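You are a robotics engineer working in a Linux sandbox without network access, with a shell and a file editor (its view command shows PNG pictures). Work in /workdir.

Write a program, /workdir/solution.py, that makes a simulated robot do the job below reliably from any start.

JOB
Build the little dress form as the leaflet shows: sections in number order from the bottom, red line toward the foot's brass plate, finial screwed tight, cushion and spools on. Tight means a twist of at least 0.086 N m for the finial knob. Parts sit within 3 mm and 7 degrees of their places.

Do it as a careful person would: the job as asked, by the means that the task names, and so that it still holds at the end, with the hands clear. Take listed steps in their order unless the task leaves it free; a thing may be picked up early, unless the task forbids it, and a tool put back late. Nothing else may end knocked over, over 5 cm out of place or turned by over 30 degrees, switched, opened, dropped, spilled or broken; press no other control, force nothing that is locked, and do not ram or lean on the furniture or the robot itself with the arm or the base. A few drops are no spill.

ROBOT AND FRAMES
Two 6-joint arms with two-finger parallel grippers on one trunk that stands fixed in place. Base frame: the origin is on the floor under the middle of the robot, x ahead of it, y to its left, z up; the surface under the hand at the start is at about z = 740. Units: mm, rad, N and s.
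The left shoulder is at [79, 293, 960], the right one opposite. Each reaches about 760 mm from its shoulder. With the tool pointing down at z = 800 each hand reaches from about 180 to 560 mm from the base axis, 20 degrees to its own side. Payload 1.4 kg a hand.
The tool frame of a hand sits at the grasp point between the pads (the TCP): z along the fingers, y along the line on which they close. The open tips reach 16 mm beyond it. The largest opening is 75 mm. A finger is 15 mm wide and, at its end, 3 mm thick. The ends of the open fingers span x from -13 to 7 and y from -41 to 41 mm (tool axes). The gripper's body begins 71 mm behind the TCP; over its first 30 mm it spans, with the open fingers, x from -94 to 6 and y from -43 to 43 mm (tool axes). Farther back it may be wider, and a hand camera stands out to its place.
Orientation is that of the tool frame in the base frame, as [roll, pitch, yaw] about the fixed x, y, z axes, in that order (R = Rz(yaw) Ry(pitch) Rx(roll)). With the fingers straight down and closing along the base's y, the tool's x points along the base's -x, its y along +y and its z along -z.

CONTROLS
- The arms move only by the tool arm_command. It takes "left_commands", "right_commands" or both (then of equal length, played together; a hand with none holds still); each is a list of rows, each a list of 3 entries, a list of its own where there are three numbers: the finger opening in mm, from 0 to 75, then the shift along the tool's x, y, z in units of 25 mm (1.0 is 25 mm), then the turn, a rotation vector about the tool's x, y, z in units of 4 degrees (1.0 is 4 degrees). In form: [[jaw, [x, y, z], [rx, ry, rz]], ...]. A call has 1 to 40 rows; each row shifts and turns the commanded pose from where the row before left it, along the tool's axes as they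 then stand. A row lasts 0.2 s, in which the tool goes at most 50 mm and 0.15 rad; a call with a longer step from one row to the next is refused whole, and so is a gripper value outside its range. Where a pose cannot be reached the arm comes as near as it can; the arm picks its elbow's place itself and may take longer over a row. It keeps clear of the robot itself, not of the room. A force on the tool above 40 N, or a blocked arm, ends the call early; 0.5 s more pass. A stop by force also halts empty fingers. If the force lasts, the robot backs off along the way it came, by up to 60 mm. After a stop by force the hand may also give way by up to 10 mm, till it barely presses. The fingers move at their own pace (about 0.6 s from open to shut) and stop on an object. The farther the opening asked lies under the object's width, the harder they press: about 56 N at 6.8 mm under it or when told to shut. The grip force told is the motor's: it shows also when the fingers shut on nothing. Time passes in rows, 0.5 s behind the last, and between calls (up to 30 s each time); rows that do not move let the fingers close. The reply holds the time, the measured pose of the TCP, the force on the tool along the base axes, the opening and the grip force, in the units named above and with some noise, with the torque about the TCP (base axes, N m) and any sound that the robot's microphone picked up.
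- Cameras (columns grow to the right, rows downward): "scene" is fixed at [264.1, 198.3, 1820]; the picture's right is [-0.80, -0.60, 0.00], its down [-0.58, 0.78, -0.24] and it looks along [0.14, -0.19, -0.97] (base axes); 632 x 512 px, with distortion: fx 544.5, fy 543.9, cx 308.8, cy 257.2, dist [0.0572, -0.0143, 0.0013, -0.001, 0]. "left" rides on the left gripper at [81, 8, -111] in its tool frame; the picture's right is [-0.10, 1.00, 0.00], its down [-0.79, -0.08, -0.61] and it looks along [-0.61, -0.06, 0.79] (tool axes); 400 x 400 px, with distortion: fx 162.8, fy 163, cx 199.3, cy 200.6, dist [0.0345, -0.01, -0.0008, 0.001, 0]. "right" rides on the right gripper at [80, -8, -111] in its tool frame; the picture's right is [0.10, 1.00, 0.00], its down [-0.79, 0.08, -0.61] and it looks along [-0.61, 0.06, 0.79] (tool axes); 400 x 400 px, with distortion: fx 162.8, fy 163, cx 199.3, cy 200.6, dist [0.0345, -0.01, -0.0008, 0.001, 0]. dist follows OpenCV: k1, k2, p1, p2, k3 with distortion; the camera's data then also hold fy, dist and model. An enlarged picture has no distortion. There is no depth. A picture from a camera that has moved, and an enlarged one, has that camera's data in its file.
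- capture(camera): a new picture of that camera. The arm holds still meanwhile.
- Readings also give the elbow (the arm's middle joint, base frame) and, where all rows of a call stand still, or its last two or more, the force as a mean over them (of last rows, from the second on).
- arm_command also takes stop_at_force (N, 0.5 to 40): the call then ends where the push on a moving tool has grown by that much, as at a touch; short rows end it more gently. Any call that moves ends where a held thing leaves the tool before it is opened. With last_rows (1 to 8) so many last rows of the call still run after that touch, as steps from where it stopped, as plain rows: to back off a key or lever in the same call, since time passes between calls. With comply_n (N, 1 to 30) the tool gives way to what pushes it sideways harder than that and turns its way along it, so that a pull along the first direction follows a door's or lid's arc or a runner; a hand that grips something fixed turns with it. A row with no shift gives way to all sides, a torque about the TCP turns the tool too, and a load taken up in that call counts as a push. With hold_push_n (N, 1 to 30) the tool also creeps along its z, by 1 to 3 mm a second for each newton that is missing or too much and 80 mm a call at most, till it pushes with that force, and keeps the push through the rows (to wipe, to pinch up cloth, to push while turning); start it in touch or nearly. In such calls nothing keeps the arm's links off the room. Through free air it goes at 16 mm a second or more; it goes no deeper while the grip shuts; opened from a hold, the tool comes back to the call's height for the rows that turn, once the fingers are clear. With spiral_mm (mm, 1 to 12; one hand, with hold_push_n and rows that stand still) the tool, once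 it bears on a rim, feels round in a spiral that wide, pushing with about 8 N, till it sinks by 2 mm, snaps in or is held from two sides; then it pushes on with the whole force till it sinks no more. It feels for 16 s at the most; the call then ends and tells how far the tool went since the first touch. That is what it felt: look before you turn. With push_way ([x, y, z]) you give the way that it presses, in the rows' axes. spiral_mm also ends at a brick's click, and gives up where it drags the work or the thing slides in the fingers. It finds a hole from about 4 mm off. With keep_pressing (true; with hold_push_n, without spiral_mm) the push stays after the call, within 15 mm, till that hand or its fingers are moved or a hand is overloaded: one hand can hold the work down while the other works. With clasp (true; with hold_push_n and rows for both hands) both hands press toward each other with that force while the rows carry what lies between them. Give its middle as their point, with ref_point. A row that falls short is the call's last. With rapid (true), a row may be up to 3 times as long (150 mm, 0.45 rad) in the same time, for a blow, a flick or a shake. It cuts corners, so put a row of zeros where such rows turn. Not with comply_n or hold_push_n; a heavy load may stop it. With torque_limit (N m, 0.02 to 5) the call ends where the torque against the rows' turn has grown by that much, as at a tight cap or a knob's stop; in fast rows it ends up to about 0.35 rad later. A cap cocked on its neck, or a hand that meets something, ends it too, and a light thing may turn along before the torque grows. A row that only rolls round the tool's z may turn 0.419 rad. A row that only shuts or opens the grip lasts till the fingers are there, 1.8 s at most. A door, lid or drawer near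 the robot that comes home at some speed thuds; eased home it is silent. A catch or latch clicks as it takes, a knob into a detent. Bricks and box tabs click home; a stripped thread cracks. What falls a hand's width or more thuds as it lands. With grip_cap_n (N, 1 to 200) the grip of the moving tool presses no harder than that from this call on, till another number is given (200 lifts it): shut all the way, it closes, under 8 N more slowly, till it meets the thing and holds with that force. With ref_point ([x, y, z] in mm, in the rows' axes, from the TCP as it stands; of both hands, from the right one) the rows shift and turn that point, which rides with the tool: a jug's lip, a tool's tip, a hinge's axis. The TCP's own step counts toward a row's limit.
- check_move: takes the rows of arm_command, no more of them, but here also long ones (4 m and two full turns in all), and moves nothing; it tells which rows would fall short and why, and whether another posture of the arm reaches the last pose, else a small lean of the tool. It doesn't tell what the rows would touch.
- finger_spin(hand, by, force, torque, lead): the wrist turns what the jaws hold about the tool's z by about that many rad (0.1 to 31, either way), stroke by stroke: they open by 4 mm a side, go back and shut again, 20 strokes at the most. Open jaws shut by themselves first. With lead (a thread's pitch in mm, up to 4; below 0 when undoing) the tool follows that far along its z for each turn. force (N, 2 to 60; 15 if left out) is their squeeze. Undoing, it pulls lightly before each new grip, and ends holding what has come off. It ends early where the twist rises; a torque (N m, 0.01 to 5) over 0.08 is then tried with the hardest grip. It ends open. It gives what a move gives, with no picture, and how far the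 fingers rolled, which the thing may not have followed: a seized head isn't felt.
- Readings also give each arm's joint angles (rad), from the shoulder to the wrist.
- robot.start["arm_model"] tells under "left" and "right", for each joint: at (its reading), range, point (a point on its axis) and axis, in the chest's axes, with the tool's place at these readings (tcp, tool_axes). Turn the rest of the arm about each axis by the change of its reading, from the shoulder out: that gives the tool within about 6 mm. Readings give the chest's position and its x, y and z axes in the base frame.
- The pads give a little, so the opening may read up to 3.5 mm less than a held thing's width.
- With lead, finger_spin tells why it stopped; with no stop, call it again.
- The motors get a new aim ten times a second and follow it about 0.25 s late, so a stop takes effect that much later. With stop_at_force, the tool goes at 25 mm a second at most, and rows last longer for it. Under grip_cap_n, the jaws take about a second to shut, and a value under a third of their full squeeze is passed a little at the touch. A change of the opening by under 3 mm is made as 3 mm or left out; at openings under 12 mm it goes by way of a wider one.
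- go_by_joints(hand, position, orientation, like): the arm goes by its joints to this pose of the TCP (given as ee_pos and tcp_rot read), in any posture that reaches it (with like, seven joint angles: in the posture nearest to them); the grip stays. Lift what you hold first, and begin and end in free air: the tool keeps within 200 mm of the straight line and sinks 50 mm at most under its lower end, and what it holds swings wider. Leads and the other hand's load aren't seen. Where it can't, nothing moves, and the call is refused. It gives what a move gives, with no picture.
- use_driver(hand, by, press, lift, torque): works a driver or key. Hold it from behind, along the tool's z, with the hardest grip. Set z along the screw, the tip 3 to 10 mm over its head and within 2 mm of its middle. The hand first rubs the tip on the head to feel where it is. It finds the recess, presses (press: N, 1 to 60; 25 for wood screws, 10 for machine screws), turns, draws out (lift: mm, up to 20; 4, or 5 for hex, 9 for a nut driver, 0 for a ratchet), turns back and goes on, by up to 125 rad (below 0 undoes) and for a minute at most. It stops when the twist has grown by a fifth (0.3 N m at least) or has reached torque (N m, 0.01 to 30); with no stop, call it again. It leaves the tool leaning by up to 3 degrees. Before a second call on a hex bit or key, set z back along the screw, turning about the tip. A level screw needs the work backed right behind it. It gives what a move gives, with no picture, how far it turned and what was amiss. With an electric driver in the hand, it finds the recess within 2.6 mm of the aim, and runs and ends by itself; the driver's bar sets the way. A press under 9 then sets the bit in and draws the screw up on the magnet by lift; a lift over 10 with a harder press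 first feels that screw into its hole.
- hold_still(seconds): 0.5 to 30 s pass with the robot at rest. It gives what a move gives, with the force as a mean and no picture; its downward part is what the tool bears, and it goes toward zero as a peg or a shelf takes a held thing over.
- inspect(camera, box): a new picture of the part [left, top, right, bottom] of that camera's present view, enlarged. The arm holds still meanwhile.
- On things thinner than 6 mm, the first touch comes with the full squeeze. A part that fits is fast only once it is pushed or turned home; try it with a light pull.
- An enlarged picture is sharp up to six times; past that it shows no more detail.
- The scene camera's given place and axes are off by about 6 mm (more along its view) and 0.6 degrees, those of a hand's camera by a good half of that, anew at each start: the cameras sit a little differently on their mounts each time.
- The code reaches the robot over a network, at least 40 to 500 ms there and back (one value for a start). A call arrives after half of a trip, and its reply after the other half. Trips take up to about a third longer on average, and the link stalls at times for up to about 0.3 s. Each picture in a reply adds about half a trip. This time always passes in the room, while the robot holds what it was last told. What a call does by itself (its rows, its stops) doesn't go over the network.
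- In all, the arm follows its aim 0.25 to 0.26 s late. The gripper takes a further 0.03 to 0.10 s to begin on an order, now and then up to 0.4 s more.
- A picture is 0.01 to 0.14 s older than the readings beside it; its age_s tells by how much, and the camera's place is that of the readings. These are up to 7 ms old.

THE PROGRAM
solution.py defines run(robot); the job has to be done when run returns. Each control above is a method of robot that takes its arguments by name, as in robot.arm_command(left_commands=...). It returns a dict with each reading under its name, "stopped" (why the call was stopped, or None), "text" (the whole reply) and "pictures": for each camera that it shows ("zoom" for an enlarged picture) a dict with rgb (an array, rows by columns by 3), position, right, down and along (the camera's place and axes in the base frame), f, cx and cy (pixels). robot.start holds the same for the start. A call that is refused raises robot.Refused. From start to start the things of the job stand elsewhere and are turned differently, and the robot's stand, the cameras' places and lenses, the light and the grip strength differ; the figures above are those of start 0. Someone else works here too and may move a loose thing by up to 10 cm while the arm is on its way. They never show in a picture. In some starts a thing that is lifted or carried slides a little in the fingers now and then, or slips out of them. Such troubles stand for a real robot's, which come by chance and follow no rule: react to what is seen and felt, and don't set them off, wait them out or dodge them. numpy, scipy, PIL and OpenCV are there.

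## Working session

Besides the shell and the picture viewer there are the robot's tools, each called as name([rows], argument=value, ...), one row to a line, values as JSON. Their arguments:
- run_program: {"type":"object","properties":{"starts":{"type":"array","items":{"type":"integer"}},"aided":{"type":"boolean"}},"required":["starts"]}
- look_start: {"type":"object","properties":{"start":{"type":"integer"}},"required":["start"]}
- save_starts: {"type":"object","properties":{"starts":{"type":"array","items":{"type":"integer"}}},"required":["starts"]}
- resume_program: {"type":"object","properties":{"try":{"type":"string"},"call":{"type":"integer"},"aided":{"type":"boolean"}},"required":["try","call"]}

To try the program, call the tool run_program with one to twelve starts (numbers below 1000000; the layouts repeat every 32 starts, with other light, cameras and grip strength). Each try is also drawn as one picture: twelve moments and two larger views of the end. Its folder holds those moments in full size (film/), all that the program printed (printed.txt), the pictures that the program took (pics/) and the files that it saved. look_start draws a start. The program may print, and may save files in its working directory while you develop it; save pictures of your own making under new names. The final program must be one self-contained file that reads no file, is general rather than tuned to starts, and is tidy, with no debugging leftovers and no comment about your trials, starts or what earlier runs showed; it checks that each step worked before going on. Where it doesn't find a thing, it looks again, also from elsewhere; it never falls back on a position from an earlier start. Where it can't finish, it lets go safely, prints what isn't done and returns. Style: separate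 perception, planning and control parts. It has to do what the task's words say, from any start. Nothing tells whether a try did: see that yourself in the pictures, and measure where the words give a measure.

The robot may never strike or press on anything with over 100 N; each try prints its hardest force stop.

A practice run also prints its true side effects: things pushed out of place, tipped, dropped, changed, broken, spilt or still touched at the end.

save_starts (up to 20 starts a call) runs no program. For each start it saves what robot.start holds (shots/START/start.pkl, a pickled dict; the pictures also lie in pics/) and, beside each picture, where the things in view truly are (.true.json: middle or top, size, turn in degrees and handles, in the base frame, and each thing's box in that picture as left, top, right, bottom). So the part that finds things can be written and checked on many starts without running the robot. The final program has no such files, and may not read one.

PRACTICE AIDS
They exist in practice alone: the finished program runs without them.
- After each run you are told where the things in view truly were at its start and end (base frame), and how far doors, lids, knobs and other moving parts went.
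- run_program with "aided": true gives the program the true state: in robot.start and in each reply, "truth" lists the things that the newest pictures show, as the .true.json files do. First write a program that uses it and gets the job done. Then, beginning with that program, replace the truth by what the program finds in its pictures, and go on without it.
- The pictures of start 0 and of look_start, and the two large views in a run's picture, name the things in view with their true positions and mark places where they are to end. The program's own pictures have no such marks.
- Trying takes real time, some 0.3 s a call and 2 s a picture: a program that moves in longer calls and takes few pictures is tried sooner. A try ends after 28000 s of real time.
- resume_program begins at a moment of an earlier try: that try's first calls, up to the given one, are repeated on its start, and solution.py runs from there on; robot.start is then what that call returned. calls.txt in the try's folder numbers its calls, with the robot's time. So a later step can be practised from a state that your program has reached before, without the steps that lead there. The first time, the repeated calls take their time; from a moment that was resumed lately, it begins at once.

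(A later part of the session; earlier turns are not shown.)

```bash
cd /workdir; cat > src/kin0.py <<'EOF'
import numpy as np, cv2, pickle, time
from scipy.spatial.transform import Rotation
def rx(a): c,s=np.cos(a),np.sin(a); return np.array([[1,0,0],[0,c,-s],[0,s,c]])
def ry(a): c,s=np.cos(a),np.sin(a); return np.array([[c,0,s],[0,1,0],[-s,0,c]])
def rz(a): c,s=np.cos(a),np.sin(a); return np.array([[c,-s,0],[s,c,0],[0,0,1]])
def pose(R=np.eye(3),p=(0,0,0)):
    T=np.eye(4); T[:3,:3]=R; T[:3,3]=p; return T
def inv(T): return pose(T[:3,:3].T,-T[:3,:3].T@T[:3,3])
def rvec(R): return Rotation.from_matrix(R).as_rotvec()
def rmat(v): return cv2.Rodrigues(np.asarray(v,float))[0]
DOWN=np.diag([-1.,1,-1])
BASE={'left':np.array([60.,300,960]),'right':np.array([60.,-300,960])}
H=np.pi/2
LO=np.array([-2.5,-1.536,0.035-H,-1.536-H,-1.536,-2.059]); HI=np.array([2.5,2.059,3.054-H,1.536-H,1.536,2.059])
def fk(h,q,links=False):
    R1=rz(q[0]); p2=BASE[h]+R1@[20,0,0]
    p3=p2+R1@ry(q[1])@[0,0,264]; p4=p3+R1@ry(q[1]+q[2])@[245,0,60]
    R4=R1@ry(q[1]+q[2]+q[3]); w=p4+R4@[0,0,-74]
    R=R4@rx(-q[4])@rz(-q[5])@DOWN
    T=pose(R,w+R@[44,0,166.3])
    return (T,[p2,p3,p4,w]) if links else T
FA=np.hypot(245,60); FO=np.arctan2(60,245)
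def ik(h,T):
    R=T[:3,:3]; w=T[:3,3]-R@[44,0,166.3]-BASE[h]
    q1=np.arctan2(w[1],w[0]); M=rz(-q1)@R@DOWN
    b=np.arcsin(np.clip(M[1,2],-1,1)); a=np.arctan2(M[0,2],M[2,2]); c=np.arctan2(-M[1,0],M[1,1])
    r=np.hypot(w[0],w[1])-20+74*np.sin(a); z=w[2]+74*np.cos(a); d=np.hypot(r,z)
    k=(d*d-264**2-FA**2)/(2*264*FA)
    if abs(k)>1: return None
    e=np.arccos(k); q2=np.arctan2(r,z)-np.arctan2(FA*np.sin(e),264+FA*np.cos(e)); q3=e+FO-H
    return np.array([q1,q2,q3,a-q2-q3,b,c])
def margin(q): return -1 if q is None else min((q-LO).min(),(HI-q).min())
def read_pose(r,h): return pose(Rotation.from_euler('xyz',r[h+'_tcp_rot']).as_matrix(),r[h+'_ee_pos'])
def read_joints(r,h):
    j=np.array(r[h+'_joint angles'])[[0,1,3,4,5,6]]-[0,0,H,H,H,0]
    return j*([-1,1,1,1,-1,-1] if h=='left' else 1)
def tool(p,yaw=0,tilt=0): return pose(rz(yaw)@ry(-tilt)@DOWN,p)
def row(A,B,jaw):
    D=inv(A)@B
    return [float(jaw),(D[:3,3]/25).tolist(),(rvec(D[:3,:3])/np.radians(4)).tolist()]
class Arm:
    def __init__(s,robot,h): s.robot=robot; s.h=h; s.jaw=75; s.cmd=None; s.r=robot.start
    def jump(s,T):
        s.r=s.robot.go_by_joints(hand=s.h,position=T[:3,3].tolist(),orientation=Rotation.from_matrix(T[:3,:3]).as_euler('xyz').tolist()); s.cmd=T.copy(); return s.r
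    def path(s,Ts,**k):
        rows=[]; A=s.cmd
        for B in Ts: rows.append(row(A,B,s.jaw)); A=B
        for i in range(0,len(rows),40): s.r=s.robot.arm_command(**{s.h+'_commands':rows[i:i+40]},**k)
        s.cmd=A.copy(); return s.r
    def line(s,T,step=25,turn=0.1,**k):
        A=s.cmd; v=rvec(A[:3,:3].T@T[:3,:3]); d=T[:3,3]-A[:3,3]
        n=int(np.ceil(max(np.linalg.norm(d)/step,np.linalg.norm(v)/turn,1)))
        return s.path([pose(A[:3,:3]@rmat(v*i/n),A[:3,3]+d*i/n) for i in range(1,n+1)],**k)
    def hold(s,t=0.5): s.r=s.robot.hold_still(seconds=t); return s.r
    @property
    def T(s): return read_pose(s.r,s.h)
    @property
    def q(s): return ik(s.h,s.T)
def strip(r): return {k:v for k,v in r.items() if k not in('pictures','text')}
EOF
python3 - <<'EOF'
import sys; sys.path.insert(0,'/workdir/src')
from kin0 import *
np.set_printoptions(precision=4,suppress=True,linewidth=150)
for i in range(3):
  s=pickle.load(open(f'shots/{i}/start.pkl','rb'))
  for h in ('left','right'):
    T=read_pose(s,h); q=ik(h,T); print(q-read_joints(s,h), np.abs(fk(h,q)-T).max())
    p=s['pictures'][h]; C=pose(np.array([p['right'],p['down'],p['along']]).T,p['position']); print((inv(T)@C)[:3].ravel())
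q=np.array([.3,.5,.2,-.7,.4,1.]); print(ik('left',fk('left',q)))
EOF
cat src/kin0.py - > solution.py <<'EOF'
def run(robot):
    log=[]; h='right'; a=Arm(robot,h)
    T0=tool([430,-100,930],np.radians(40),np.radians(25)); q0=ik(h,T0)
    def rec(tag): log.append((tag,ik(h,a.cmd),a.q,read_joints(a.r,h),a.r[h+'_force'],a.r['time']))
    a.jump(T0); rec('jump'); a.hold(1); rec('hold')
    for j in range(6):
        q=q0.copy()
        for d in [0.004]*10+[-0.004]*20+[0.004]*10:
            q[j]+=d; a.path([fk(h,q)]); rec('j%d'%j)
    rng=np.random.default_rng(0)
    for k in range(8):
        q=q0+rng.normal(0,0.04,6); a.line(fk(h,q)); rec('move')
        sg=1; Ts=[]
        for amp in np.linspace(0.03,0.002,12): Ts+= [fk(h,q+sg*amp*np.array([.6,.7,.8,1,1,1]))]; sg=-sg
        a.path(Ts+[fk(h,q)]); rec('dither')
    pickle.dump(log,open('log.pkl','wb'))
EOF
```

```text
[-0.0003  0.0014 -0.0016  0.0014  0.0003  0.0013] 1.1368683772161603e-13
[  -0.0975   -0.786    -0.6106   80.3847    0.9953   -0.0777   -0.0589    8.7311   -0.0012   -0.6133    0.7898 -112.1365]
[-0.0006 -0.0024  0.0026 -0.001  -0.0017 -0.0003] 5.684341886080802e-14
[   0.0963   -0.7861   -0.6106   80.6178    0.9954    0.0763    0.0587   -7.3142    0.0004   -0.6134    0.7898 -110.3273]
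[-0.0006  0.0025 -0.0028  0.0012 -0.0015 -0.0011] 1.1368683772161603e-13
[  -0.0967   -0.7868   -0.6095   81.6592    0.9954   -0.0757   -0.0602    8.3394    0.0012   -0.6125    0.7905 -112.2496]
[ 0.0006 -0.0004  0.0009 -0.0005 -0.0002 -0.    ] 2.220446049250313e-16
[   0.0982   -0.7872   -0.6087   80.9485    0.9952    0.0777    0.0602   -8.3564   -0.       -0.6117    0.7911 -109.97  ]
[-0.0018 -0.0004 -0.0011  0.0004 -0.      0.0008] 2.842170943040401e-14
[  -0.0957   -0.7871   -0.6095   80.8109    0.9955   -0.0763   -0.0579    7.2321   -0.001    -0.6122    0.7907 -112.1773]
[ 0.0016 -0.0002  0.001  -0.001   0.0019 -0.001 ] 1.1368683772161603e-13
[   0.0974   -0.7871   -0.6091   79.9568    0.9953    0.0766    0.0604   -8.4233   -0.001    -0.6122    0.7907 -110.4108]
[ 0.3  0.5  0.2 -0.7  0.4  1. ]
```

run_program(starts=[0,3], aided=true)

```text
start 0: the program crashed; ended at 221 s after 244 calls; force stops 0; side effects: none; picture: runs/006_start0/film.png
truly, at the start (base frame, mm): iron foot middle [544.0, 72.0, 763.0], turned -90.0 degrees; pin cushion ring middle [523.0, 288.0, 750.0], turned -89.0 degrees; turned pole middle [451.0, 446.0, 786.0], turned 109.0 degrees; hem board middle [398.0, 20.0, 753.0], turned -178.0 degrees; hem section middle [514.0, -302.0, 754.0], turned -16.0 degrees; hip section middle [393.0, 153.0, 754.0], turned -154.0 degrees; seat section middle [400.0, -126.0, 755.0], turned -91.0 degrees; belly section middle [528.0, 429.0, 754.0], turned 45.0 degrees; waist section middle [370.0, -339.0, 754.0], turned 126.0 degrees; rib section middle [411.0, 285.0, 754.0], turned -62.0 degrees; bust section middle [666.0, -321.0, 754.0], turned 105.0 degrees; shoulder section middle [494.0, -173.0, 763.0], turned 70.0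 degrees; neck piece middle [331.0, -183.0, 749.0], turned -70.0 degrees; short thread spool middle [404.0, -207.0, 756.0], turned -54.0 degrees; short thread spool middle [632.0, -236.0, 756.0], turned -86.0 degrees; finial knob middle [635.0, -25.0, 754.0], turned -107.0 degrees
truly, at the end (base frame, mm): iron foot middle [544.0, 72.0, 763.0], turned -90.0 degrees; pin cushion ring middle [523.0, 288.0, 750.0], turned -89.0 degrees; turned pole middle [451.0, 446.0, 786.0], turned 109.0 degrees; hem board middle [398.0, 20.0, 753.0], turned -178.0 degrees; hem section middle [514.0, -302.0, 754.0], turned -16.0 degrees; hip section middle [393.0, 153.0, 754.0], turned -154.0 degrees; seat section middle [400.0, -126.0, 755.0], turned -91.0 degrees; belly section middle [528.0, 429.0, 754.0], turned 45.0 degrees; waist section middle [370.0, -339.0, 754.0], turned 126.0 degrees; rib section middle [411.0, 285.0, 754.0], turned -62.0 degrees; bust section middle [666.0, -321.0, 754.0], turned 105.0 degrees; shoulder section middle [494.0, -173.0, 763.0], turned 70.0 degrees; neck piece middle [331.0, -183.0, 749.0], turned -70.0 degrees; short thread spool middle [404.0, -207.0, 756.0], turned -54.0 degrees; short thread spool middle [632.0, -236.0, 756.0], turned -86.0 degrees; finial knob middle [635.0, -25.0, 754.0], turned -107.0 degrees
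Traceback (most recent call last):
  File "solution.py", line 74, in run
    a.path(Ts+[fk(h,q)]); rec('dither')
    ~~~~~~^^^^^^^^^^^^^^
  File "solution.py", line 48, in path
    for i in range(0,len(rows),40): s.r=s.robot.arm_command(**{s.h+'_commands':rows[i:i+40]},**k)
                                        ~~~~~~~~~~~~~~~~~~~^^^^^^^^^^^^^^^^^^^^^^^^^^^^^^^^^^^^^^
Refused: row 2 steps farther than a row can; nothing moved

start 3: the program crashed; ended at 187 s after 244 calls; force stops 0; side effects: none; picture: runs/006_start3/film.png
truly, at the start (base frame, mm): iron foot middle [473.0, -121.0, 763.0], turned -87.0 degrees; pin cushion ring middle [590.0, -11.0, 750.0], turned -105.0 degrees; turned pole middle [739.0, 58.0, 786.0], turned -126.0 degrees; hem board middle [403.0, -332.0, 753.0], turned 91.0 degrees; hem section middle [366.0, -479.0, 754.0], turned -23.0 degrees; hip section middle [311.0, 114.0, 754.0], turned -38.0 degrees; seat section middle [334.0, -80.0, 755.0], turned 131.0 degrees; belly section middle [710.0, 131.0, 754.0], turned -136.0 degrees; waist section middle [750.0, -506.0, 754.0], turned 40.0 degrees; rib section middle [477.0, 243.0, 754.0], turned -160.0 degrees; bust section middle [321.0, -269.0, 754.0], turned 82.0 degrees; shoulder section middle [473.0, 70.0, 763.0], turned -38.0 degrees; neck piece middle [591.0, -153.0, 749.0], turned -49.0 degrees; short thread spool middle [475.0, -415.0, 756.0], turned -46.0 degrees; short thread spool middle [524.0, -502.0, 756.0], turned -40.0 degrees; finial knob middle [603.0, -307.0, 754.0], turned -12.0 degrees
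truly, at the end (base frame, mm): iron foot middle [473.0, -121.0, 763.0], turned -87.0 degrees; pin cushion ring middle [590.0, -11.0, 750.0], turned -105.0 degrees; turned pole middle [739.0, 58.0, 786.0], turned -126.0 degrees; hem board middle [403.0, -332.0, 753.0], turned 91.0 degrees; hem section middle [366.0, -479.0, 754.0], turned -23.0 degrees; hip section middle [311.0, 114.0, 754.0], turned -38.0 degrees; seat section middle [334.0, -80.0, 755.0], turned 131.0 degrees; belly section middle [710.0, 131.0, 754.0], turned -136.0 degrees; waist section middle [750.0, -506.0, 754.0], turned 40.0 degrees; rib section middle [477.0, 243.0, 754.0], turned -160.0 degrees; bust section middle [321.0, -269.0, 754.0], turned 82.0 degrees; shoulder section middle [473.0, 70.0, 763.0], turned -38.0 degrees; neck piece middle [591.0, -153.0, 749.0], turned -49.0 degrees; short thread spool middle [475.0, -415.0, 756.0], turned -46.0 degrees; short thread spool middle [524.0, -502.0, 756.0], turned -40.0 degrees; finial knob middle [603.0, -307.0, 754.0], turned -12.0 degrees
Traceback (most recent call last):
  File "solution.py", line 74, in run
    a.path(Ts+[fk(h,q)]); rec('dither')
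    ~~~~~~^^^^^^^^^^^^^^
  File "solution.py", line 48, in path
    for i in range(0,len(rows),40): s.r=s.robot.arm_command(**{s.h+'_commands':rows[i:i+40]},**k)
                                        ~~~~~~~~~~~~~~~~~~~^^^^^^^^^^^^^^^^^^^^^^^^^^^^^^^^^^^^^^
Refused: row 2 steps farther than a row can; nothing moved
```

```bash
cd /workdir; cat >> src/kin0.py <<'EOF'
def cam_pose(p): return pose(np.array([p['right'],p['down'],p['along']]).T,p['position'])
def proj0(p,C,X):
    v=(np.atleast_2d(X)-C[:3,3])@C[:3,:3]; x=v[:,:2]/v[:,2:]
    if 'dist' in p:
        k=p['dist']; r2=(x**2).sum(1,keepdims=True); x=x*(1+k[0]*r2+k[1]*r2**2)
    return x*p['f']+[p['cx'],p['cy']],v[:,2]
def start_no():
    import os
    return int(os.getcwd().split('start')[-1].split('_')[0])
def park(h):
    s=1 if h=='left' else -1
    return tool(BASE[h]+rz(s*0.7)@[200,0,30],s*0.7,0.1)
EOF
cat src/kin0.py - > solution.py <<'EOF'
def friction(robot,log):
    h='right'; a=Arm(robot,h)
    T0=tool([430,-100,930],np.radians(40),np.radians(25)); q0=ik(h,T0)
    def rec(tag): log.append((tag,ik(h,a.cmd),a.q,read_joints(a.r,h),a.r[h+'_force'],a.r['time']))
    a.jump(T0); rec('jump'); a.hold(1); rec('hold')
    for j in range(6):
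        q=q0.copy()
        for d in [0.004]*8+[-0.004]*16+[0.004]*8:
            q[j]+=d; a.path([fk(h,q)]); rec('j%d'%j)
    rng=np.random.default_rng(0)
    for k in range(10):
        q=q0+rng.normal(0,0.04,6); a.line(fk(h,q)); rec('move')
        sg=1; Ts=[]
        for amp in np.linspace(0.025,0.002,10): Ts+= [fk(h,q+sg*amp*np.array([.6,.7,-.8,1,1,1]))]*(1+k%2); sg=-sg
        a.path(Ts+[fk(h,q)]); rec('dither')
def collect(robot,log):
    A={h:Arm(robot,h) for h in BASE}; S=robot.start; truth=S['truth']
    log.append(('truth',truth))
    for h in A: A[h].jump(park(h))
    sc=robot.capture(camera='scene')['pictures']['scene']; log.append(('scene',None,sc))
    for t in truth:
        uv,z=proj0(sc,cam_pose(sc),np.array(t['centre'])); uv=uv[0]
        w=max(53,(t['size'][0]/2+30)*sc['f']/z[0]); hh=w*0.81
        if not(5<uv[0]<627 and 5<uv[1]<507): continue
        u=np.clip(uv[0],w,632-w); v=np.clip(uv[1],hh,512-hh)
        log.append(('szoom',t['name'],robot.inspect(camera='scene',box=[int(u-w),int(v-hh),int(u+w),int(v+hh)])['pictures']['zoom']))
    rng=np.random.default_rng(start_no())
    for h in A:
        a=A[h]; p0=S['pictures'][h]; M=inv(read_pose(S,h))@cam_pose(p0)
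        for t in truth:
            c=np.array(t['centre'],float)
            if (c[1]>0)!=(h=='left') and abs(c[1])>100: continue
            n=0
            for tr in range(300):
                az=np.arctan2(*(c-BASE[h])[1::-1])+rng.uniform(-1.6,1.6); tilt=rng.uniform(-0.5,0.6)
                T=tool([0,0,0],az,tilt); C=T@M; d=rng.uniform(200,300)
                dirn=C[:3,:3]@np.array([rng.uniform(-.3,.3),rng.uniform(-.6,-.3),1]); dirn/=np.linalg.norm(dirn)
                T[:3,3]=c-dirn*d-C[:3,3]; C=T@M
                if T[2,3]<875 or C[2,3]<890 or T[0,3]>600 or T[0,3]<200 or margin(ik(h,T))<0.1: continue
                if (T[1,3]<-120 if h=='left' else T[1,3]>120): continue
                try: a.line(pose(a.cmd[:3,:3],[*a.cmd[:2,3],max(a.cmd[2,3],930)]),step=45); a.jump(pose(T[:3,:3],[*T[:2,3],max(T[2,3],930)])); a.line(T)
                except robot.Refused: continue
                a.hold(0.5); C=a.T@M
                uv,z=proj0(p0,C,c); uv=uv[0]; w=max(34,(t['size'][0]/2+35)*163/z[0])
                u,v=np.clip(uv,w,400-w)
                full=robot.capture(camera=h)['pictures'][h]
                z=robot.inspect(camera=h,box=[int(u-w),int(v-w),int(u+w),int(v+w)])['pictures']['zoom']
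                log.append(('hand',h,t['name'],strip(a.r),a.cmd.copy(),full,z)); n+=1
                if n>=3: break
        a.line(pose(a.cmd[:3,:3],[*a.cmd[:2,3],max(a.cmd[2,3],930)]),step=45); a.jump(park(h))
def run(robot):
    log=[]
    try:
        (friction if start_no() in(3,5) else collect)(robot,log)
    finally: pickle.dump(log,open('log.pkl','wb'))
EOF
```

```text
(no output)
```

run_program(starts=[3,0,2,6,9], aided=true)

```text
start 3: the program ran to its end; ended at 197 s after 214 calls; force stops 0; side effects: none; picture: runs/007_start3/film.png
truly, at the start (base frame, mm): iron foot middle [473.0, -121.0, 763.0], turned -87.0 degrees; pin cushion ring middle [590.0, -11.0, 750.0], turned -105.0 degrees; turned pole middle [739.0, 58.0, 786.0], turned -126.0 degrees; hem board middle [403.0, -332.0, 753.0], turned 91.0 degrees; hem section middle [366.0, -479.0, 754.0], turned -23.0 degrees; hip section middle [311.0, 114.0, 754.0], turned -38.0 degrees; seat section middle [334.0, -80.0, 755.0], turned 131.0 degrees; belly section middle [710.0, 131.0, 754.0], turned -136.0 degrees; waist section middle [750.0, -506.0, 754.0], turned 40.0 degrees; rib section middle [477.0, 243.0, 754.0], turned -160.0 degrees; bust section middle [321.0, -269.0, 754.0], turned 82.0 degrees; shoulder section middle [473.0, 70.0, 763.0], turned -38.0 degrees; neck piece middle [591.0, -153.0, 749.0], turned -49.0 degrees; short thread spool middle [475.0, -415.0, 756.0], turned -46.0 degrees; short thread spool middle [524.0, -502.0, 756.0], turned -40.0 degrees; finial knob middle [603.0, -307.0, 754.0], turned -12.0 degrees
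truly, at the end (base frame, mm): iron foot middle [473.0, -121.0, 763.0], turned -87.0 degrees; pin cushion ring middle [590.0, -11.0, 750.0], turned -105.0 degrees; turned pole middle [739.0, 58.0, 786.0], turned -126.0 degrees; hem board middle [403.0, -332.0, 753.0], turned 91.0 degrees; hem section middle [366.0, -479.0, 754.0], turned -23.0 degrees; hip section middle [311.0, 114.0, 754.0], turned -38.0 degrees; seat section middle [334.0, -80.0, 755.0], turned 131.0 degrees; belly section middle [710.0, 131.0, 754.0], turned -136.0 degrees; waist section middle [750.0, -506.0, 754.0], turned 40.0 degrees; rib section middle [477.0, 243.0, 754.0], turned -160.0 degrees; shoulder section middle [473.0, 70.0, 763.0], turned -38.0 degrees; neck piece middle [591.0, -153.0, 749.0], turned -49.0 degrees; short thread spool middle [475.0, -415.0, 756.0], turned -46.0 degrees; short thread spool middle [524.0, -502.0, 756.0], turned -40.0 degrees; finial knob middle [603.0, -307.0, 754.0], turned -12.0 degrees; short diamond point middle [398.0, 460.0, 788.0], turned -90.0 degrees

start 0: the program ran to its end; ended at 292 s after 349 calls; force stops 0; side effects: none; picture: runs/007_start0/film.png
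truly, at the start (base frame, mm): iron foot middle [544.0, 72.0, 763.0], turned -90.0 degrees; pin cushion ring middle [523.0, 288.0, 750.0], turned -89.0 degrees; turned pole middle [451.0, 446.0, 786.0], turned 109.0 degrees; hem board middle [398.0, 20.0, 753.0], turned -178.0 degrees; hem section middle [514.0, -302.0, 754.0], turned -16.0 degrees; hip section middle [393.0, 153.0, 754.0], turned -154.0 degrees; seat section middle [400.0, -126.0, 755.0], turned -91.0 degrees; belly section middle [528.0, 429.0, 754.0], turned 45.0 degrees; waist section middle [370.0, -339.0, 754.0], turned 126.0 degrees; rib section middle [411.0, 285.0, 754.0], turned -62.0 degrees; bust section middle [666.0, -321.0, 754.0], turned 105.0 degrees; shoulder section middle [494.0, -173.0, 763.0], turned 70.0 degrees; neck piece middle [331.0, -183.0, 749.0], turned -70.0 degrees; short thread spool middle [404.0, -207.0, 756.0], turned -54.0 degrees; short thread spool middle [632.0, -236.0, 756.0], turned -86.0 degrees; finial knob middle [635.0, -25.0, 754.0], turned -107.0 degrees
truly, at the end (base frame, mm): iron foot middle [544.0, 72.0, 763.0], turned -90.0 degrees; pin cushion ring middle [523.0, 288.0, 750.0], turned -89.0 degrees; turned pole middle [451.0, 446.0, 786.0], turned 109.0 degrees; hem board middle [398.0, 20.0, 753.0], turned -178.0 degrees; hem section middle [514.0, -302.0, 754.0], turned -16.0 degrees; hip section middle [393.0, 153.0, 754.0], turned -154.0 degrees; seat section middle [400.0, -126.0, 755.0], turned -91.0 degrees; belly section middle [528.0, 429.0, 754.0], turned 45.0 degrees; waist section middle [370.0, -339.0, 754.0], turned 126.0 degrees; rib section middle [411.0, 285.0, 754.0], turned -62.0 degrees; bust section middle [666.0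, -321.0, 754.0], turned 105.0 degrees; shoulder section middle [494.0, -173.0, 763.0], turned 70.0 degrees; neck piece middle [331.0, -183.0, 749.0], turned -70.0 degrees; short thread spool middle [404.0, -207.0, 756.0], turned -54.0 degrees; short thread spool middle [632.0, -236.0, 756.0], turned -86.0 degrees; finial knob middle [635.0, -25.0, 754.0], turned -107.0 degrees

start 2: the program ran to its end; ended at 310 s after 361 calls; force stops 0; side effects: none; picture: runs/007_start2/film.png
truly, at the start (base frame, mm): iron foot middle [502.0, 49.0, 763.0], turned -92.0 degrees; pin cushion ring middle [592.0, 213.0, 750.0], turned -11.0 degrees; turned pole middle [693.0, 352.0, 786.0], turned -66.0 degrees; hem board middle [363.0, 18.0, 753.0], turned -152.0 degrees; hem section middle [444.0, -265.0, 754.0], turned 130.0 degrees; hip section middle [322.0, 343.0, 754.0], turned -48.0 degrees; seat section middle [338.0, -155.0, 754.0], turned 174.0 degrees; belly section middle [623.0, 90.0, 754.0], turned 70.0 degrees; waist section middle [312.0, -351.0, 754.0], turned 151.0 degrees; rib section middle [556.0, 418.0, 755.0], turned 70.0 degrees; bust section middle [622.0, -190.0, 754.0], turned -89.0 degrees; shoulder section middle [431.0, 277.0, 763.0], turned 110.0 degrees; neck piece middle [390.0, -86.0, 749.0], turned -100.0 degrees; short thread spool middle [551.0, -252.0, 756.0], turned 49.0 degrees; short thread spool middle [737.0, -183.0, 756.0], turned -64.0 degrees; finial knob middle [350.0, -243.0, 754.0], turned -60.0 degrees
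truly, at the end (base frame, mm): iron foot middle [502.0, 49.0, 763.0], turned -92.0 degrees; pin cushion ring middle [592.0, 213.0, 750.0], turned -11.0 degrees; turned pole middle [693.0, 352.0, 786.0], turned -66.0 degrees; hem board middle [363.0, 18.0, 753.0], turned -152.0 degrees; hem section middle [444.0, -265.0, 754.0], turned 130.0 degrees; hip section middle [322.0, 343.0, 754.0], turned -48.0 degrees; seat section middle [338.0, -155.0, 754.0], turned 174.0 degrees; belly section middle [623.0, 90.0, 754.0], turned 70.0 degrees; waist section middle [312.0, -351.0, 754.0], turned 151.0 degrees; rib section middle [556.0, 418.0, 755.0], turned 70.0 degrees; bust section middle [622.0, -190.0, 754.0], turned -89.0 degrees; shoulder section middle [431.0, 277.0, 763.0], turned 110.0 degrees; neck piece middle [390.0, -86.0, 749.0], turned -100.0 degrees; short thread spool middle [551.0, -252.0, 756.0], turned 49.0 degrees; short thread spool middle [737.0, -183.0, 756.0], turned -64.0 degrees; finial knob middle [350.0, -243.0, 754.0], turned -60.0 degrees

start 6: the program ran to its end; ended at 343 s after 383 calls; force stops 0; side effects: none; picture: runs/007_start6/film.png
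truly, at the start (base frame, mm): iron foot middle [484.0, 47.0, 763.0], turned -82.0 degrees; pin cushion ring middle [456.0, 192.0, 750.0], turned -105.0 degrees; turned pole middle [487.0, 324.0, 786.0], turned -176.0 degrees; hem board middle [357.0, -8.0, 753.0], turned -111.0 degrees; hem section middle [560.0, -379.0, 754.0], turned -111.0 degrees; hip section middle [321.0, 162.0, 754.0], turned -115.0 degrees; seat section middle [369.0, -105.0, 754.0], turned 174.0 degrees; belly section middle [393.0, 452.0, 754.0], turned -155.0 degrees; waist section middle [407.0, -291.0, 755.0], turned -44.0 degrees; rib section middle [325.0, 305.0, 754.0], turned -131.0 degrees; bust section middle [497.0, -110.0, 754.0], turned -75.0 degrees; shoulder section middle [622.0, 129.0, 763.0], turned -110.0 degrees; neck piece middle [463.0, -195.0, 749.0], turned -109.0 degrees; short thread spool middle [609.0, 34.0, 756.0], turned -61.0 degrees; short thread spool middle [677.0, -73.0, 756.0], turned 60.0 degrees; finial knob middle [647.0, -196.0, 754.0], turned -114.0 degrees
truly, at the end (base frame, mm): iron foot middle [484.0, 47.0, 763.0], turned -82.0 degrees; turned pole middle [487.0, 324.0, 786.0], turned -176.0 degrees; hem board middle [357.0, -8.0, 753.0], turned -111.0 degrees; hem section middle [560.0, -379.0, 754.0], turned -111.0 degrees; hip section middle [321.0, 162.0, 754.0], turned -115.0 degrees; seat section middle [369.0, -105.0, 754.0], turned 174.0 degrees; belly section middle [393.0, 452.0, 754.0], turned -155.0 degrees; waist section middle [407.0, -291.0, 755.0], turned -44.0 degrees; rib section middle [325.0, 305.0, 754.0], turned -131.0 degrees; bust section middle [497.0, -110.0, 754.0], turned -75.0 degrees; shoulder section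 middle [622.0, 129.0, 763.0], turned -110.0 degrees; neck piece middle [463.0, -195.0, 749.0], turned -109.0 degrees; short thread spool middle [609.0, 34.0, 756.0], turned -61.0 degrees; short thread spool middle [677.0, -73.0, 756.0], turned 60.0 degrees; finial knob middle [647.0, -196.0, 754.0], turned -114.0 degrees; pearl middle [388.0, 547.0, 750.0], turned -90.0 degrees

start 9: the program ran to its end; ended at 442 s after 403 calls; force stops 0; side effects: none; picture: runs/007_start9/film.png
truly, at the start (base frame, mm): iron foot middle [527.0, 38.0, 763.0], turned -175.0 degrees; pin cushion ring middle [625.0, 310.0, 750.0], turned 11.0 degrees; turned pole middle [265.0, 274.0, 786.0], turned 161.0 degrees; hem board middle [335.0, 34.0, 753.0], turned -77.0 degrees; hem section middle [462.0, -272.0, 755.0], turned -91.0 degrees; hip section middle [276.0, 183.0, 754.0], turned 131.0 degrees; seat section middle [291.0, -62.0, 754.0], turned -175.0 degrees; belly section middle [364.0, 420.0, 754.0], turned 68.0 degrees; waist section middle [516.0, -76.0, 755.0], turned -164.0 degrees; rib section middle [446.0, 336.0, 754.0], turned -89.0 degrees; bust section middle [392.0, -144.0, 754.0], turned -91.0 degrees; shoulder section middle [477.0, 187.0, 763.0], turned 120.0 degrees; neck piece middle [270.0, -178.0, 749.0], turned 109.0 degrees; short thread spool middle [311.0, -271.0, 756.0], turned -25.0 degrees; short thread spool middle [592.0, -114.0, 756.0], turned 116.0 degrees; finial knob middle [405.0, -6.0, 754.0], turned -3.0 degrees
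truly, at the end (base frame, mm): iron foot middle [527.0, 38.0, 763.0], turned -175.0 degrees; pin cushion ring middle [625.0, 310.0, 750.0], turned 11.0 degrees; turned pole middle [265.0, 274.0, 786.0], turned 161.0 degrees; hem board middle [335.0, 34.0, 753.0], turned -77.0 degrees; hem section middle [462.0, -272.0, 755.0], turned -91.0 degrees; hip section middle [276.0, 183.0, 754.0], turned 131.0 degrees; seat section middle [291.0, -62.0, 754.0], turned -175.0 degrees; belly section middle [364.0, 420.0, 754.0], turned 68.0 degrees; waist section middle [516.0, -76.0, 755.0], turned -164.0 degrees; rib section middle [446.0, 336.0, 754.0], turned -89.0 degrees; bust section middle [392.0, -144.0, 754.0], turned -91.0 degrees; shoulder section middle [477.0, 187.0, 763.0], turned 120.0 degrees; neck piece middle [270.0, -178.0, 749.0], turned 109.0 degrees; short thread spool middle [311.0, -271.0, 756.0], turned -25.0 degrees; short thread spool middle [592.0, -114.0, 756.0], turned 116.0 degrees; finial knob middle [405.0, -6.0, 754.0], turned -3.0 degrees
```

```bash
cd /workdir; df -h . | tail -1; du -sh runs/007_start0; python3 - <<'EOF'
import pickle, numpy as np
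np.set_printoptions(precision=1,suppress=True,linewidth=170)
L=pickle.load(open('runs/007_start3/log.pkl','rb'))
q0=L[0][1]
print('jump',(L[0][2]-q0)*1e3,(L[1][2]-q0)*1e3)
for j in range(6):
    l=[x for x in L if x[0]=='j%d'%j]
    print(j,'err',np.array([(x[2]-x[1])[j] for x in l]).__mul__(1e3).round().astype(int))
for x in L:
    if x[0] in('move','dither'): print(x[0],(x[2]-x[1])*1e3, x[4])
EOF
```

```text
/dev/vda        252G  1.9G   80G   3% /
102M	runs/007_start0
jump [ -1.1 -10.9  14.7   2.7  10.3   4.4] [ 1.9 -9.9 12.9  3.5 10.1  6.1]
0 err [-1 -4 -8 -9 -7 -5 -5 -7 -3 -1  0  4  6  5  5  6  6  5  7 10  9  8  9  9  6  4  1 -1 -5 -5 -3 -3]
1 err [ -8  -8 -12 -14 -10 -12  -6 -10  -6  -3   1   6   9  12  16  17  17  20  18  16  15  16  19  14  10   7   5  -1  -5  -7 -12  -7]
2 err [-3 -4 -6 -2 -6 -9 -2 -6 -1  2  0  4  8 10  5  4  7 11  8  8  5  4  6  8  4  0 -3 -8 -3 -7  6  2]
3 err [ -2  -7 -11  -7  -8 -13  -9 -14  -7  -3  -1   3  -1   4   6   4   8   8  13  16   5   9  14  10   5   0  -3  -7  -8 -12  -7 -12]
4 err [  2  -5  -7 -11  -5 -10 -15  -4  -3   1   5   7   8  11  16   8  12   8  13   4   9  13   5  10   6   4   0  -4  -4  -8 -11 -12]
5 err [ -3  -7 -10  -6  -9  -5  -8  -3   0   4   4   9   9  10  11  11   9  10   8  10  10   8   9  11   8   2   0  -6  -4  -8  -6 -11]
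move [-3.9  4.9 -5.8 -0.7  5.  -7.7] [-0.3, 0.6, -0.1]
dither [ 1.9  2.8  4.1 -5.1  1.5  1. ] [-0.3, 0.0, -1.4]
move [-4.5 -4.2  3.3  8.9  0.7  7.8] [0.3, -0.7, -0.9]
dither [-0.3  6.8 -2.8  0.6 -1.9 -1.5] [0.4, 1.2, 0.1]
move [ 3.6 19.1  9.6 -7.1 -3.8  5.3] [0.5, -0.1, -1.3]
dither [ 0.9 10.1 -3.5 -0.5  1.1  1.2] [1.0, 0.3, -1.1]
move [ -5.5 -17.5   2.6 -11.9   7.   -8. ] [-1.9, -1.6, 1.5]
dither [ 0.3 -1.5  3.4 -4.4  1.  -0.6] [0.0, -0.6, -0.2]
move [-5.6 24.9  3.9 10.2 -5.6  6.9] [2.0, 0.2, 0.3]
dither [ 4.6  6.8  7.2 -5.1  2.4  2.9] [-0.2, 0.7, 0.3]
move [  4.9  16.6  -2.6 -13.6  -7.5  -1.1] [0.7, 0.7, 0.2]
dither [ 0.3  3.7  2.6 -5.6  1.1 -0.9] [-0.8, -1.0, -0.8]
move [-4.   1.  -9.5 -8.1 10.3 -6.7] [0.2, 0.0, -0.1]
dither [ 2.6  1.8  0.8 -4.8  4.3  0.6] [-0.1, 0.5, 0.5]
move [ -7.7  -9.2  15.9   2.5 -10.4 -12. ] [-1.2, -1.8, -0.4]
dither [-0.9  4.1 -0.1 -0.4  2.4 -3.6] [-1.3, -1.1, 0.2]
move [-5.7 -5.6 -4.1  1.8  9.9  8.2] [-0.1, 0.4, 1.6]
dither [ 0.8  4.2  1.4 -5.1  3.3 -1.1] [0.3, 0.1, -0.5]
move [ 5.3 14.  -0.3 -5.7 12.6  4.8] [2.2, 1.2, 1.0]
dither [ 3.8  0.6  0.5 -0.8  5.2  4.1] [-1.1, -0.5, -0.2]
```

```bash
cd /workdir; python3 - <<'EOF'
import pickle, numpy as np, cv2
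L=pickle.load(open('runs/007_start0/log.pkl','rb'))
hs=[x for x in L if x[0]=='hand']
print(len(hs))
seen=set(); ims=[]
for x in hs[::3]:
    im=x[6]['rgb'][:,:,::-1].copy(); cv2.putText(im,x[1]+' '+x[2],(3,12),0,0.45,(0,255,255),1); ims.append(cv2.resize(im,(380,380)))
while len(ims)%5: ims.append(cv2.resize(hs[3*len(ims)%len(hs)][5]['rgb'][:,:,::-1],(380,380)))
cv2.imwrite('tmp/a.png',np.vstack([np.hstack(ims[k:k+5]) for k in range(0,len(ims),5)]))
EOF
```

```text
54
```

View /workdir/tmp/a.png

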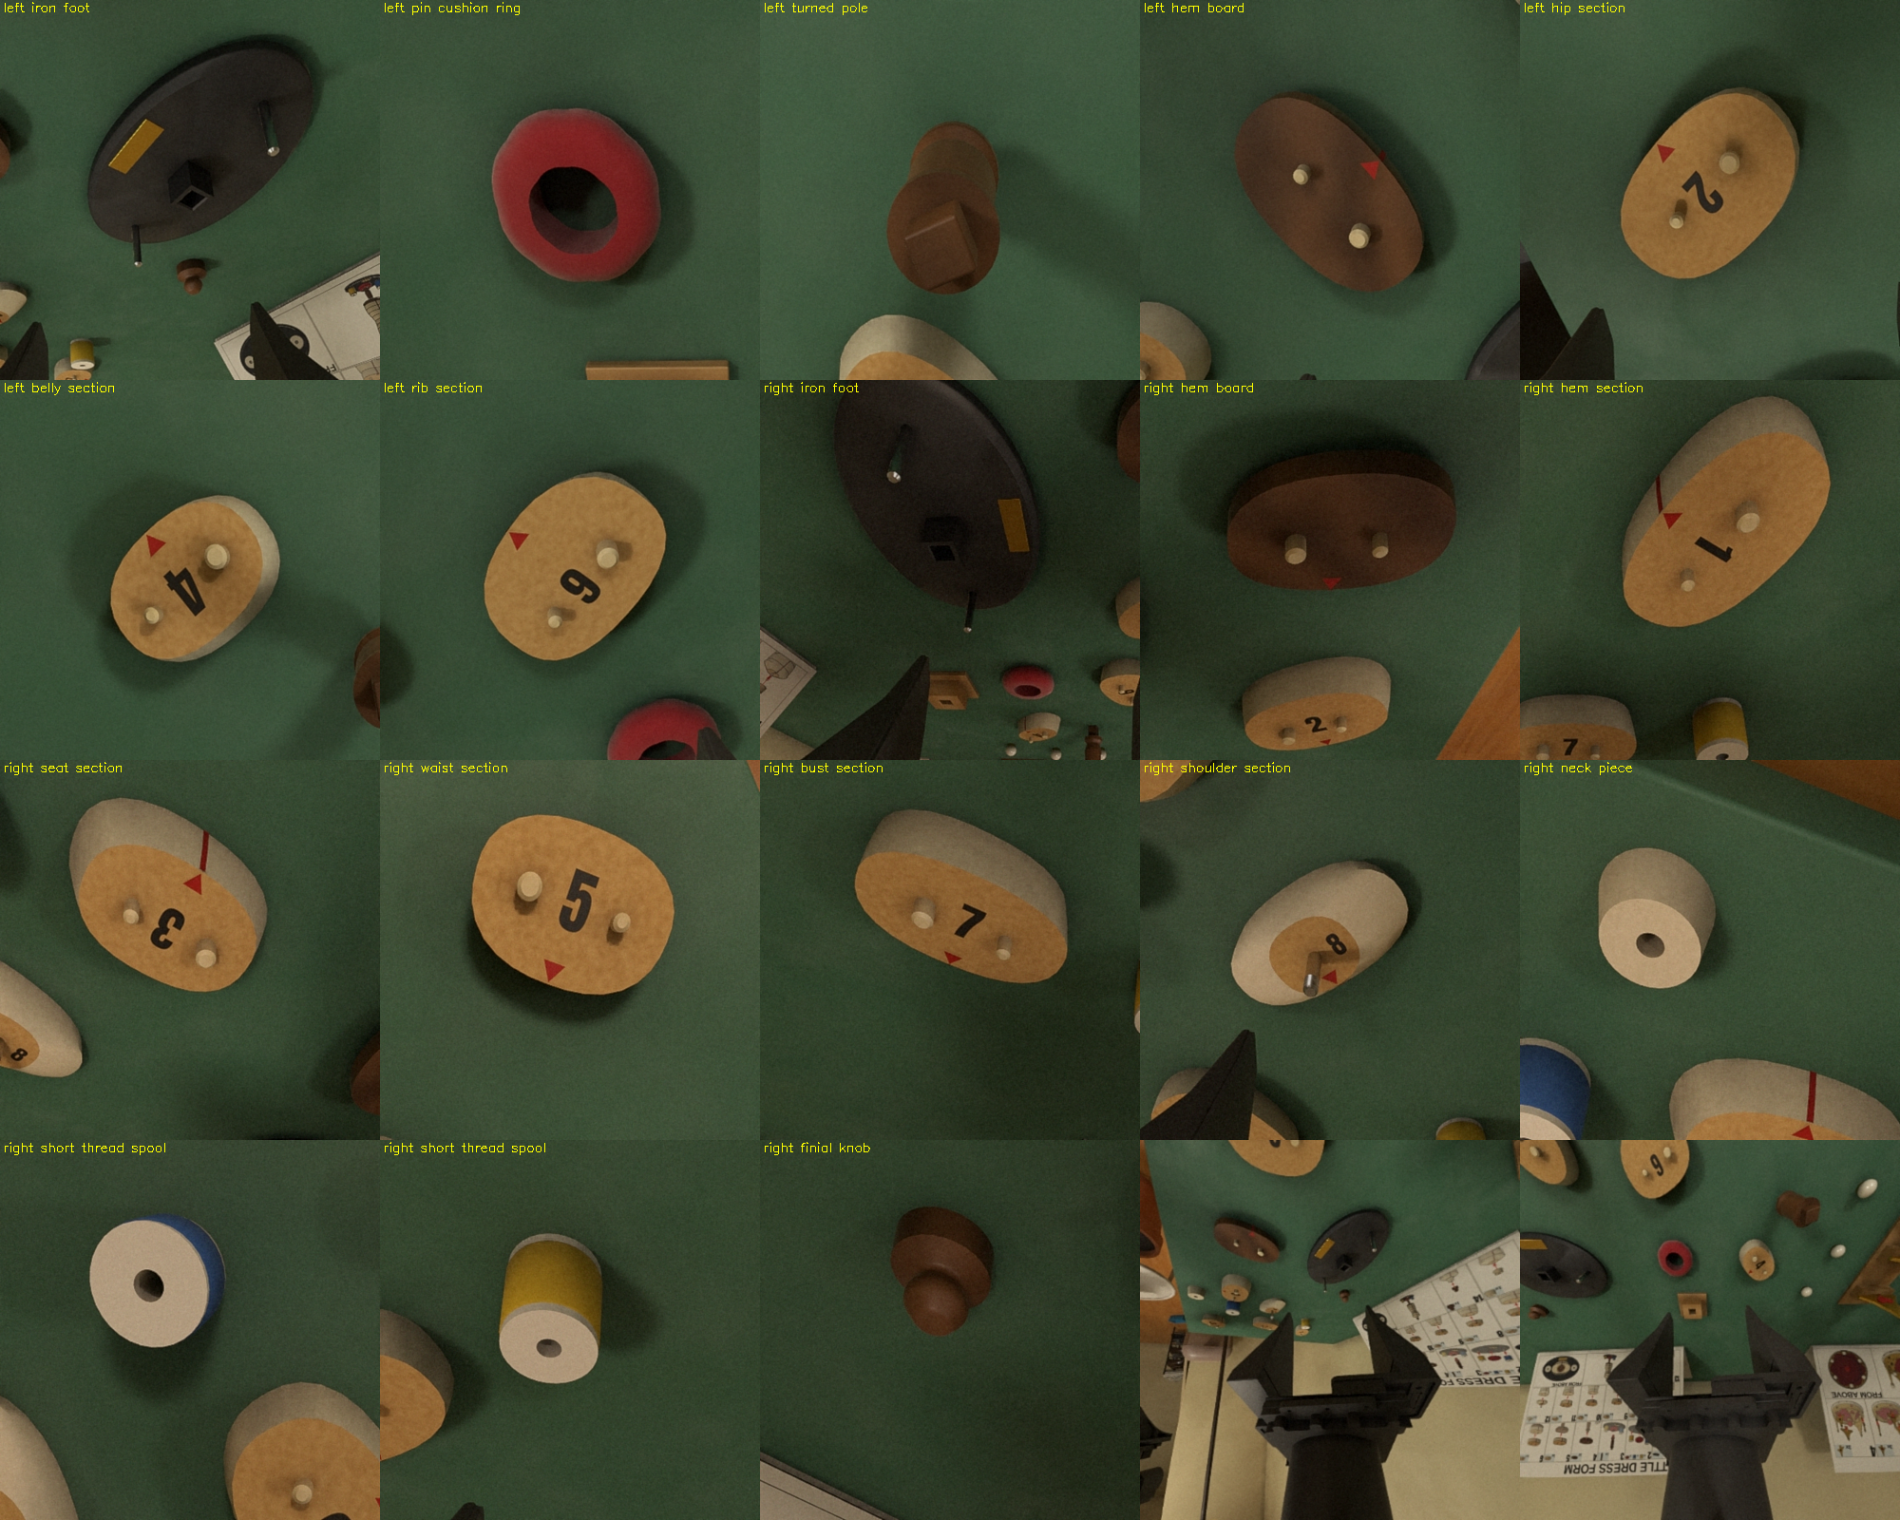

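```bash
cd /workdir
cat > tmp/rect.py <<'EOF'
import sys; sys.path.insert(0,'/workdir/src')
from kin0 import *
def rectify(p,T,z,half=(55,40),res=0.25,C=None):
    xs=np.arange(-half[0],half[0],res); ys=-np.arange(-half[1],half[1],res)
    X,Y=np.meshgrid(xs,ys); P=np.stack([X.ravel(),Y.ravel(),np.full(X.size,z)],1)@T[:3,:3].T+T[:3,3]
    uv,_=proj0(p,cam_pose(p) if C is None else C,P); uv=uv.reshape(*X.shape,2).astype(np.float32)
    return cv2.remap(p['rgb'],uv[...,0],uv[...,1],cv2.INTER_CUBIC)
if __name__=='__main__':
    L=pickle.load(open('runs/007_start2/log.pkl','rb')); truth={t['name']:t for t in L[0][1]}
    ims=[]
    for x in L:
        if x[0]=='szoom' and ('section' in x[1] or 'board' in x[1]):
            t=truth[x[1]]; T=pose(rz(np.radians(t['yaw'])),[*t['centre'][:2],740])
            ims.append(rectify(x[2],T,22,(65,50))[:,:,::-1])
    cv2.imwrite('tmp/a.png',np.vstack([np.hstack(ims[k:k+3]) for k in range(0,9,3)]))
EOF
python3 tmp/rect.py
```

```text
(no output)
```

View /workdir/tmp/a.png

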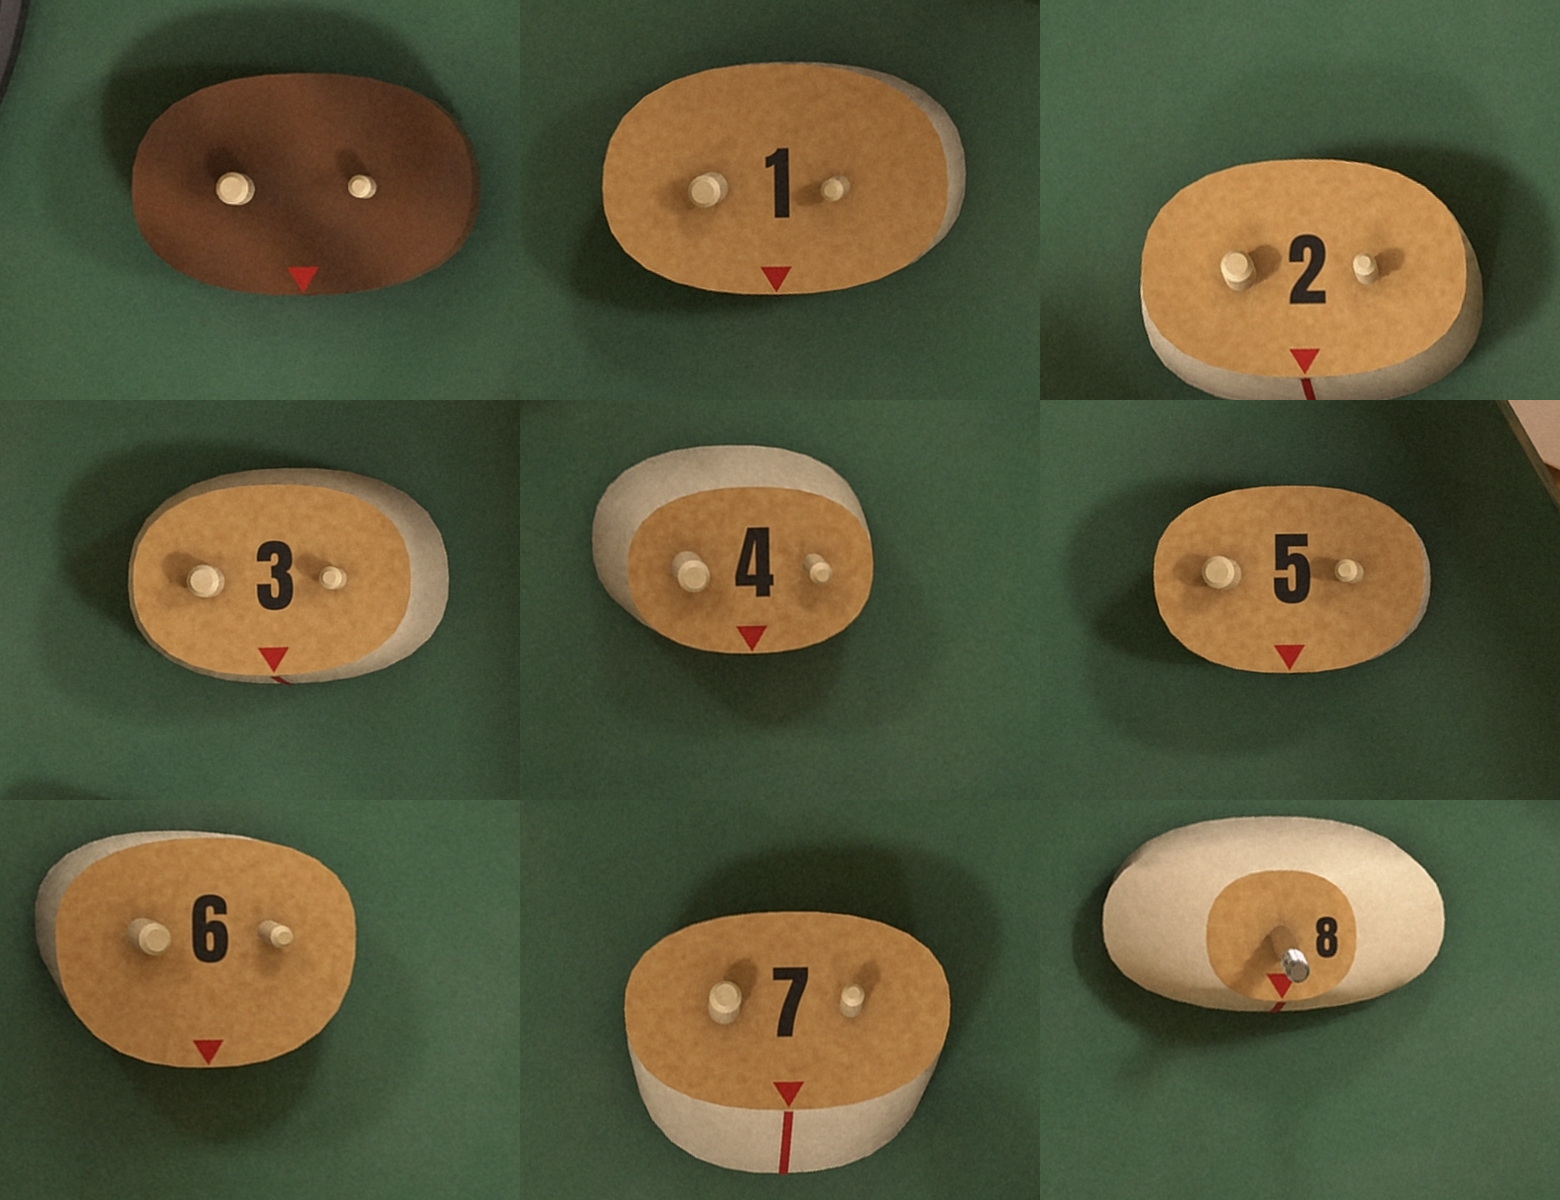

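```bash
cd /workdir; python3 - <<'EOF'
import pickle, numpy as np, cv2
L=pickle.load(open('runs/007_start9/log.pkl','rb'))
ims=[]
for x in L:
    if x[0]=='szoom' and x[1] in('iron foot','turned pole','hem board','shoulder section','neck piece','finial knob','pin cushion ring','bust section','short thread spool'):
        im=x[2]['rgb'][:,:,::-1].copy(); cv2.putText(im,x[1],(3,12),0,0.45,(0,255,255),1); ims.append(cv2.resize(im,(632,512)))
cv2.imwrite('tmp/b.png',np.vstack([np.hstack(ims[k:k+3]) for k in range(0,6,3)]))
EOF
```

```text
(no output)
```

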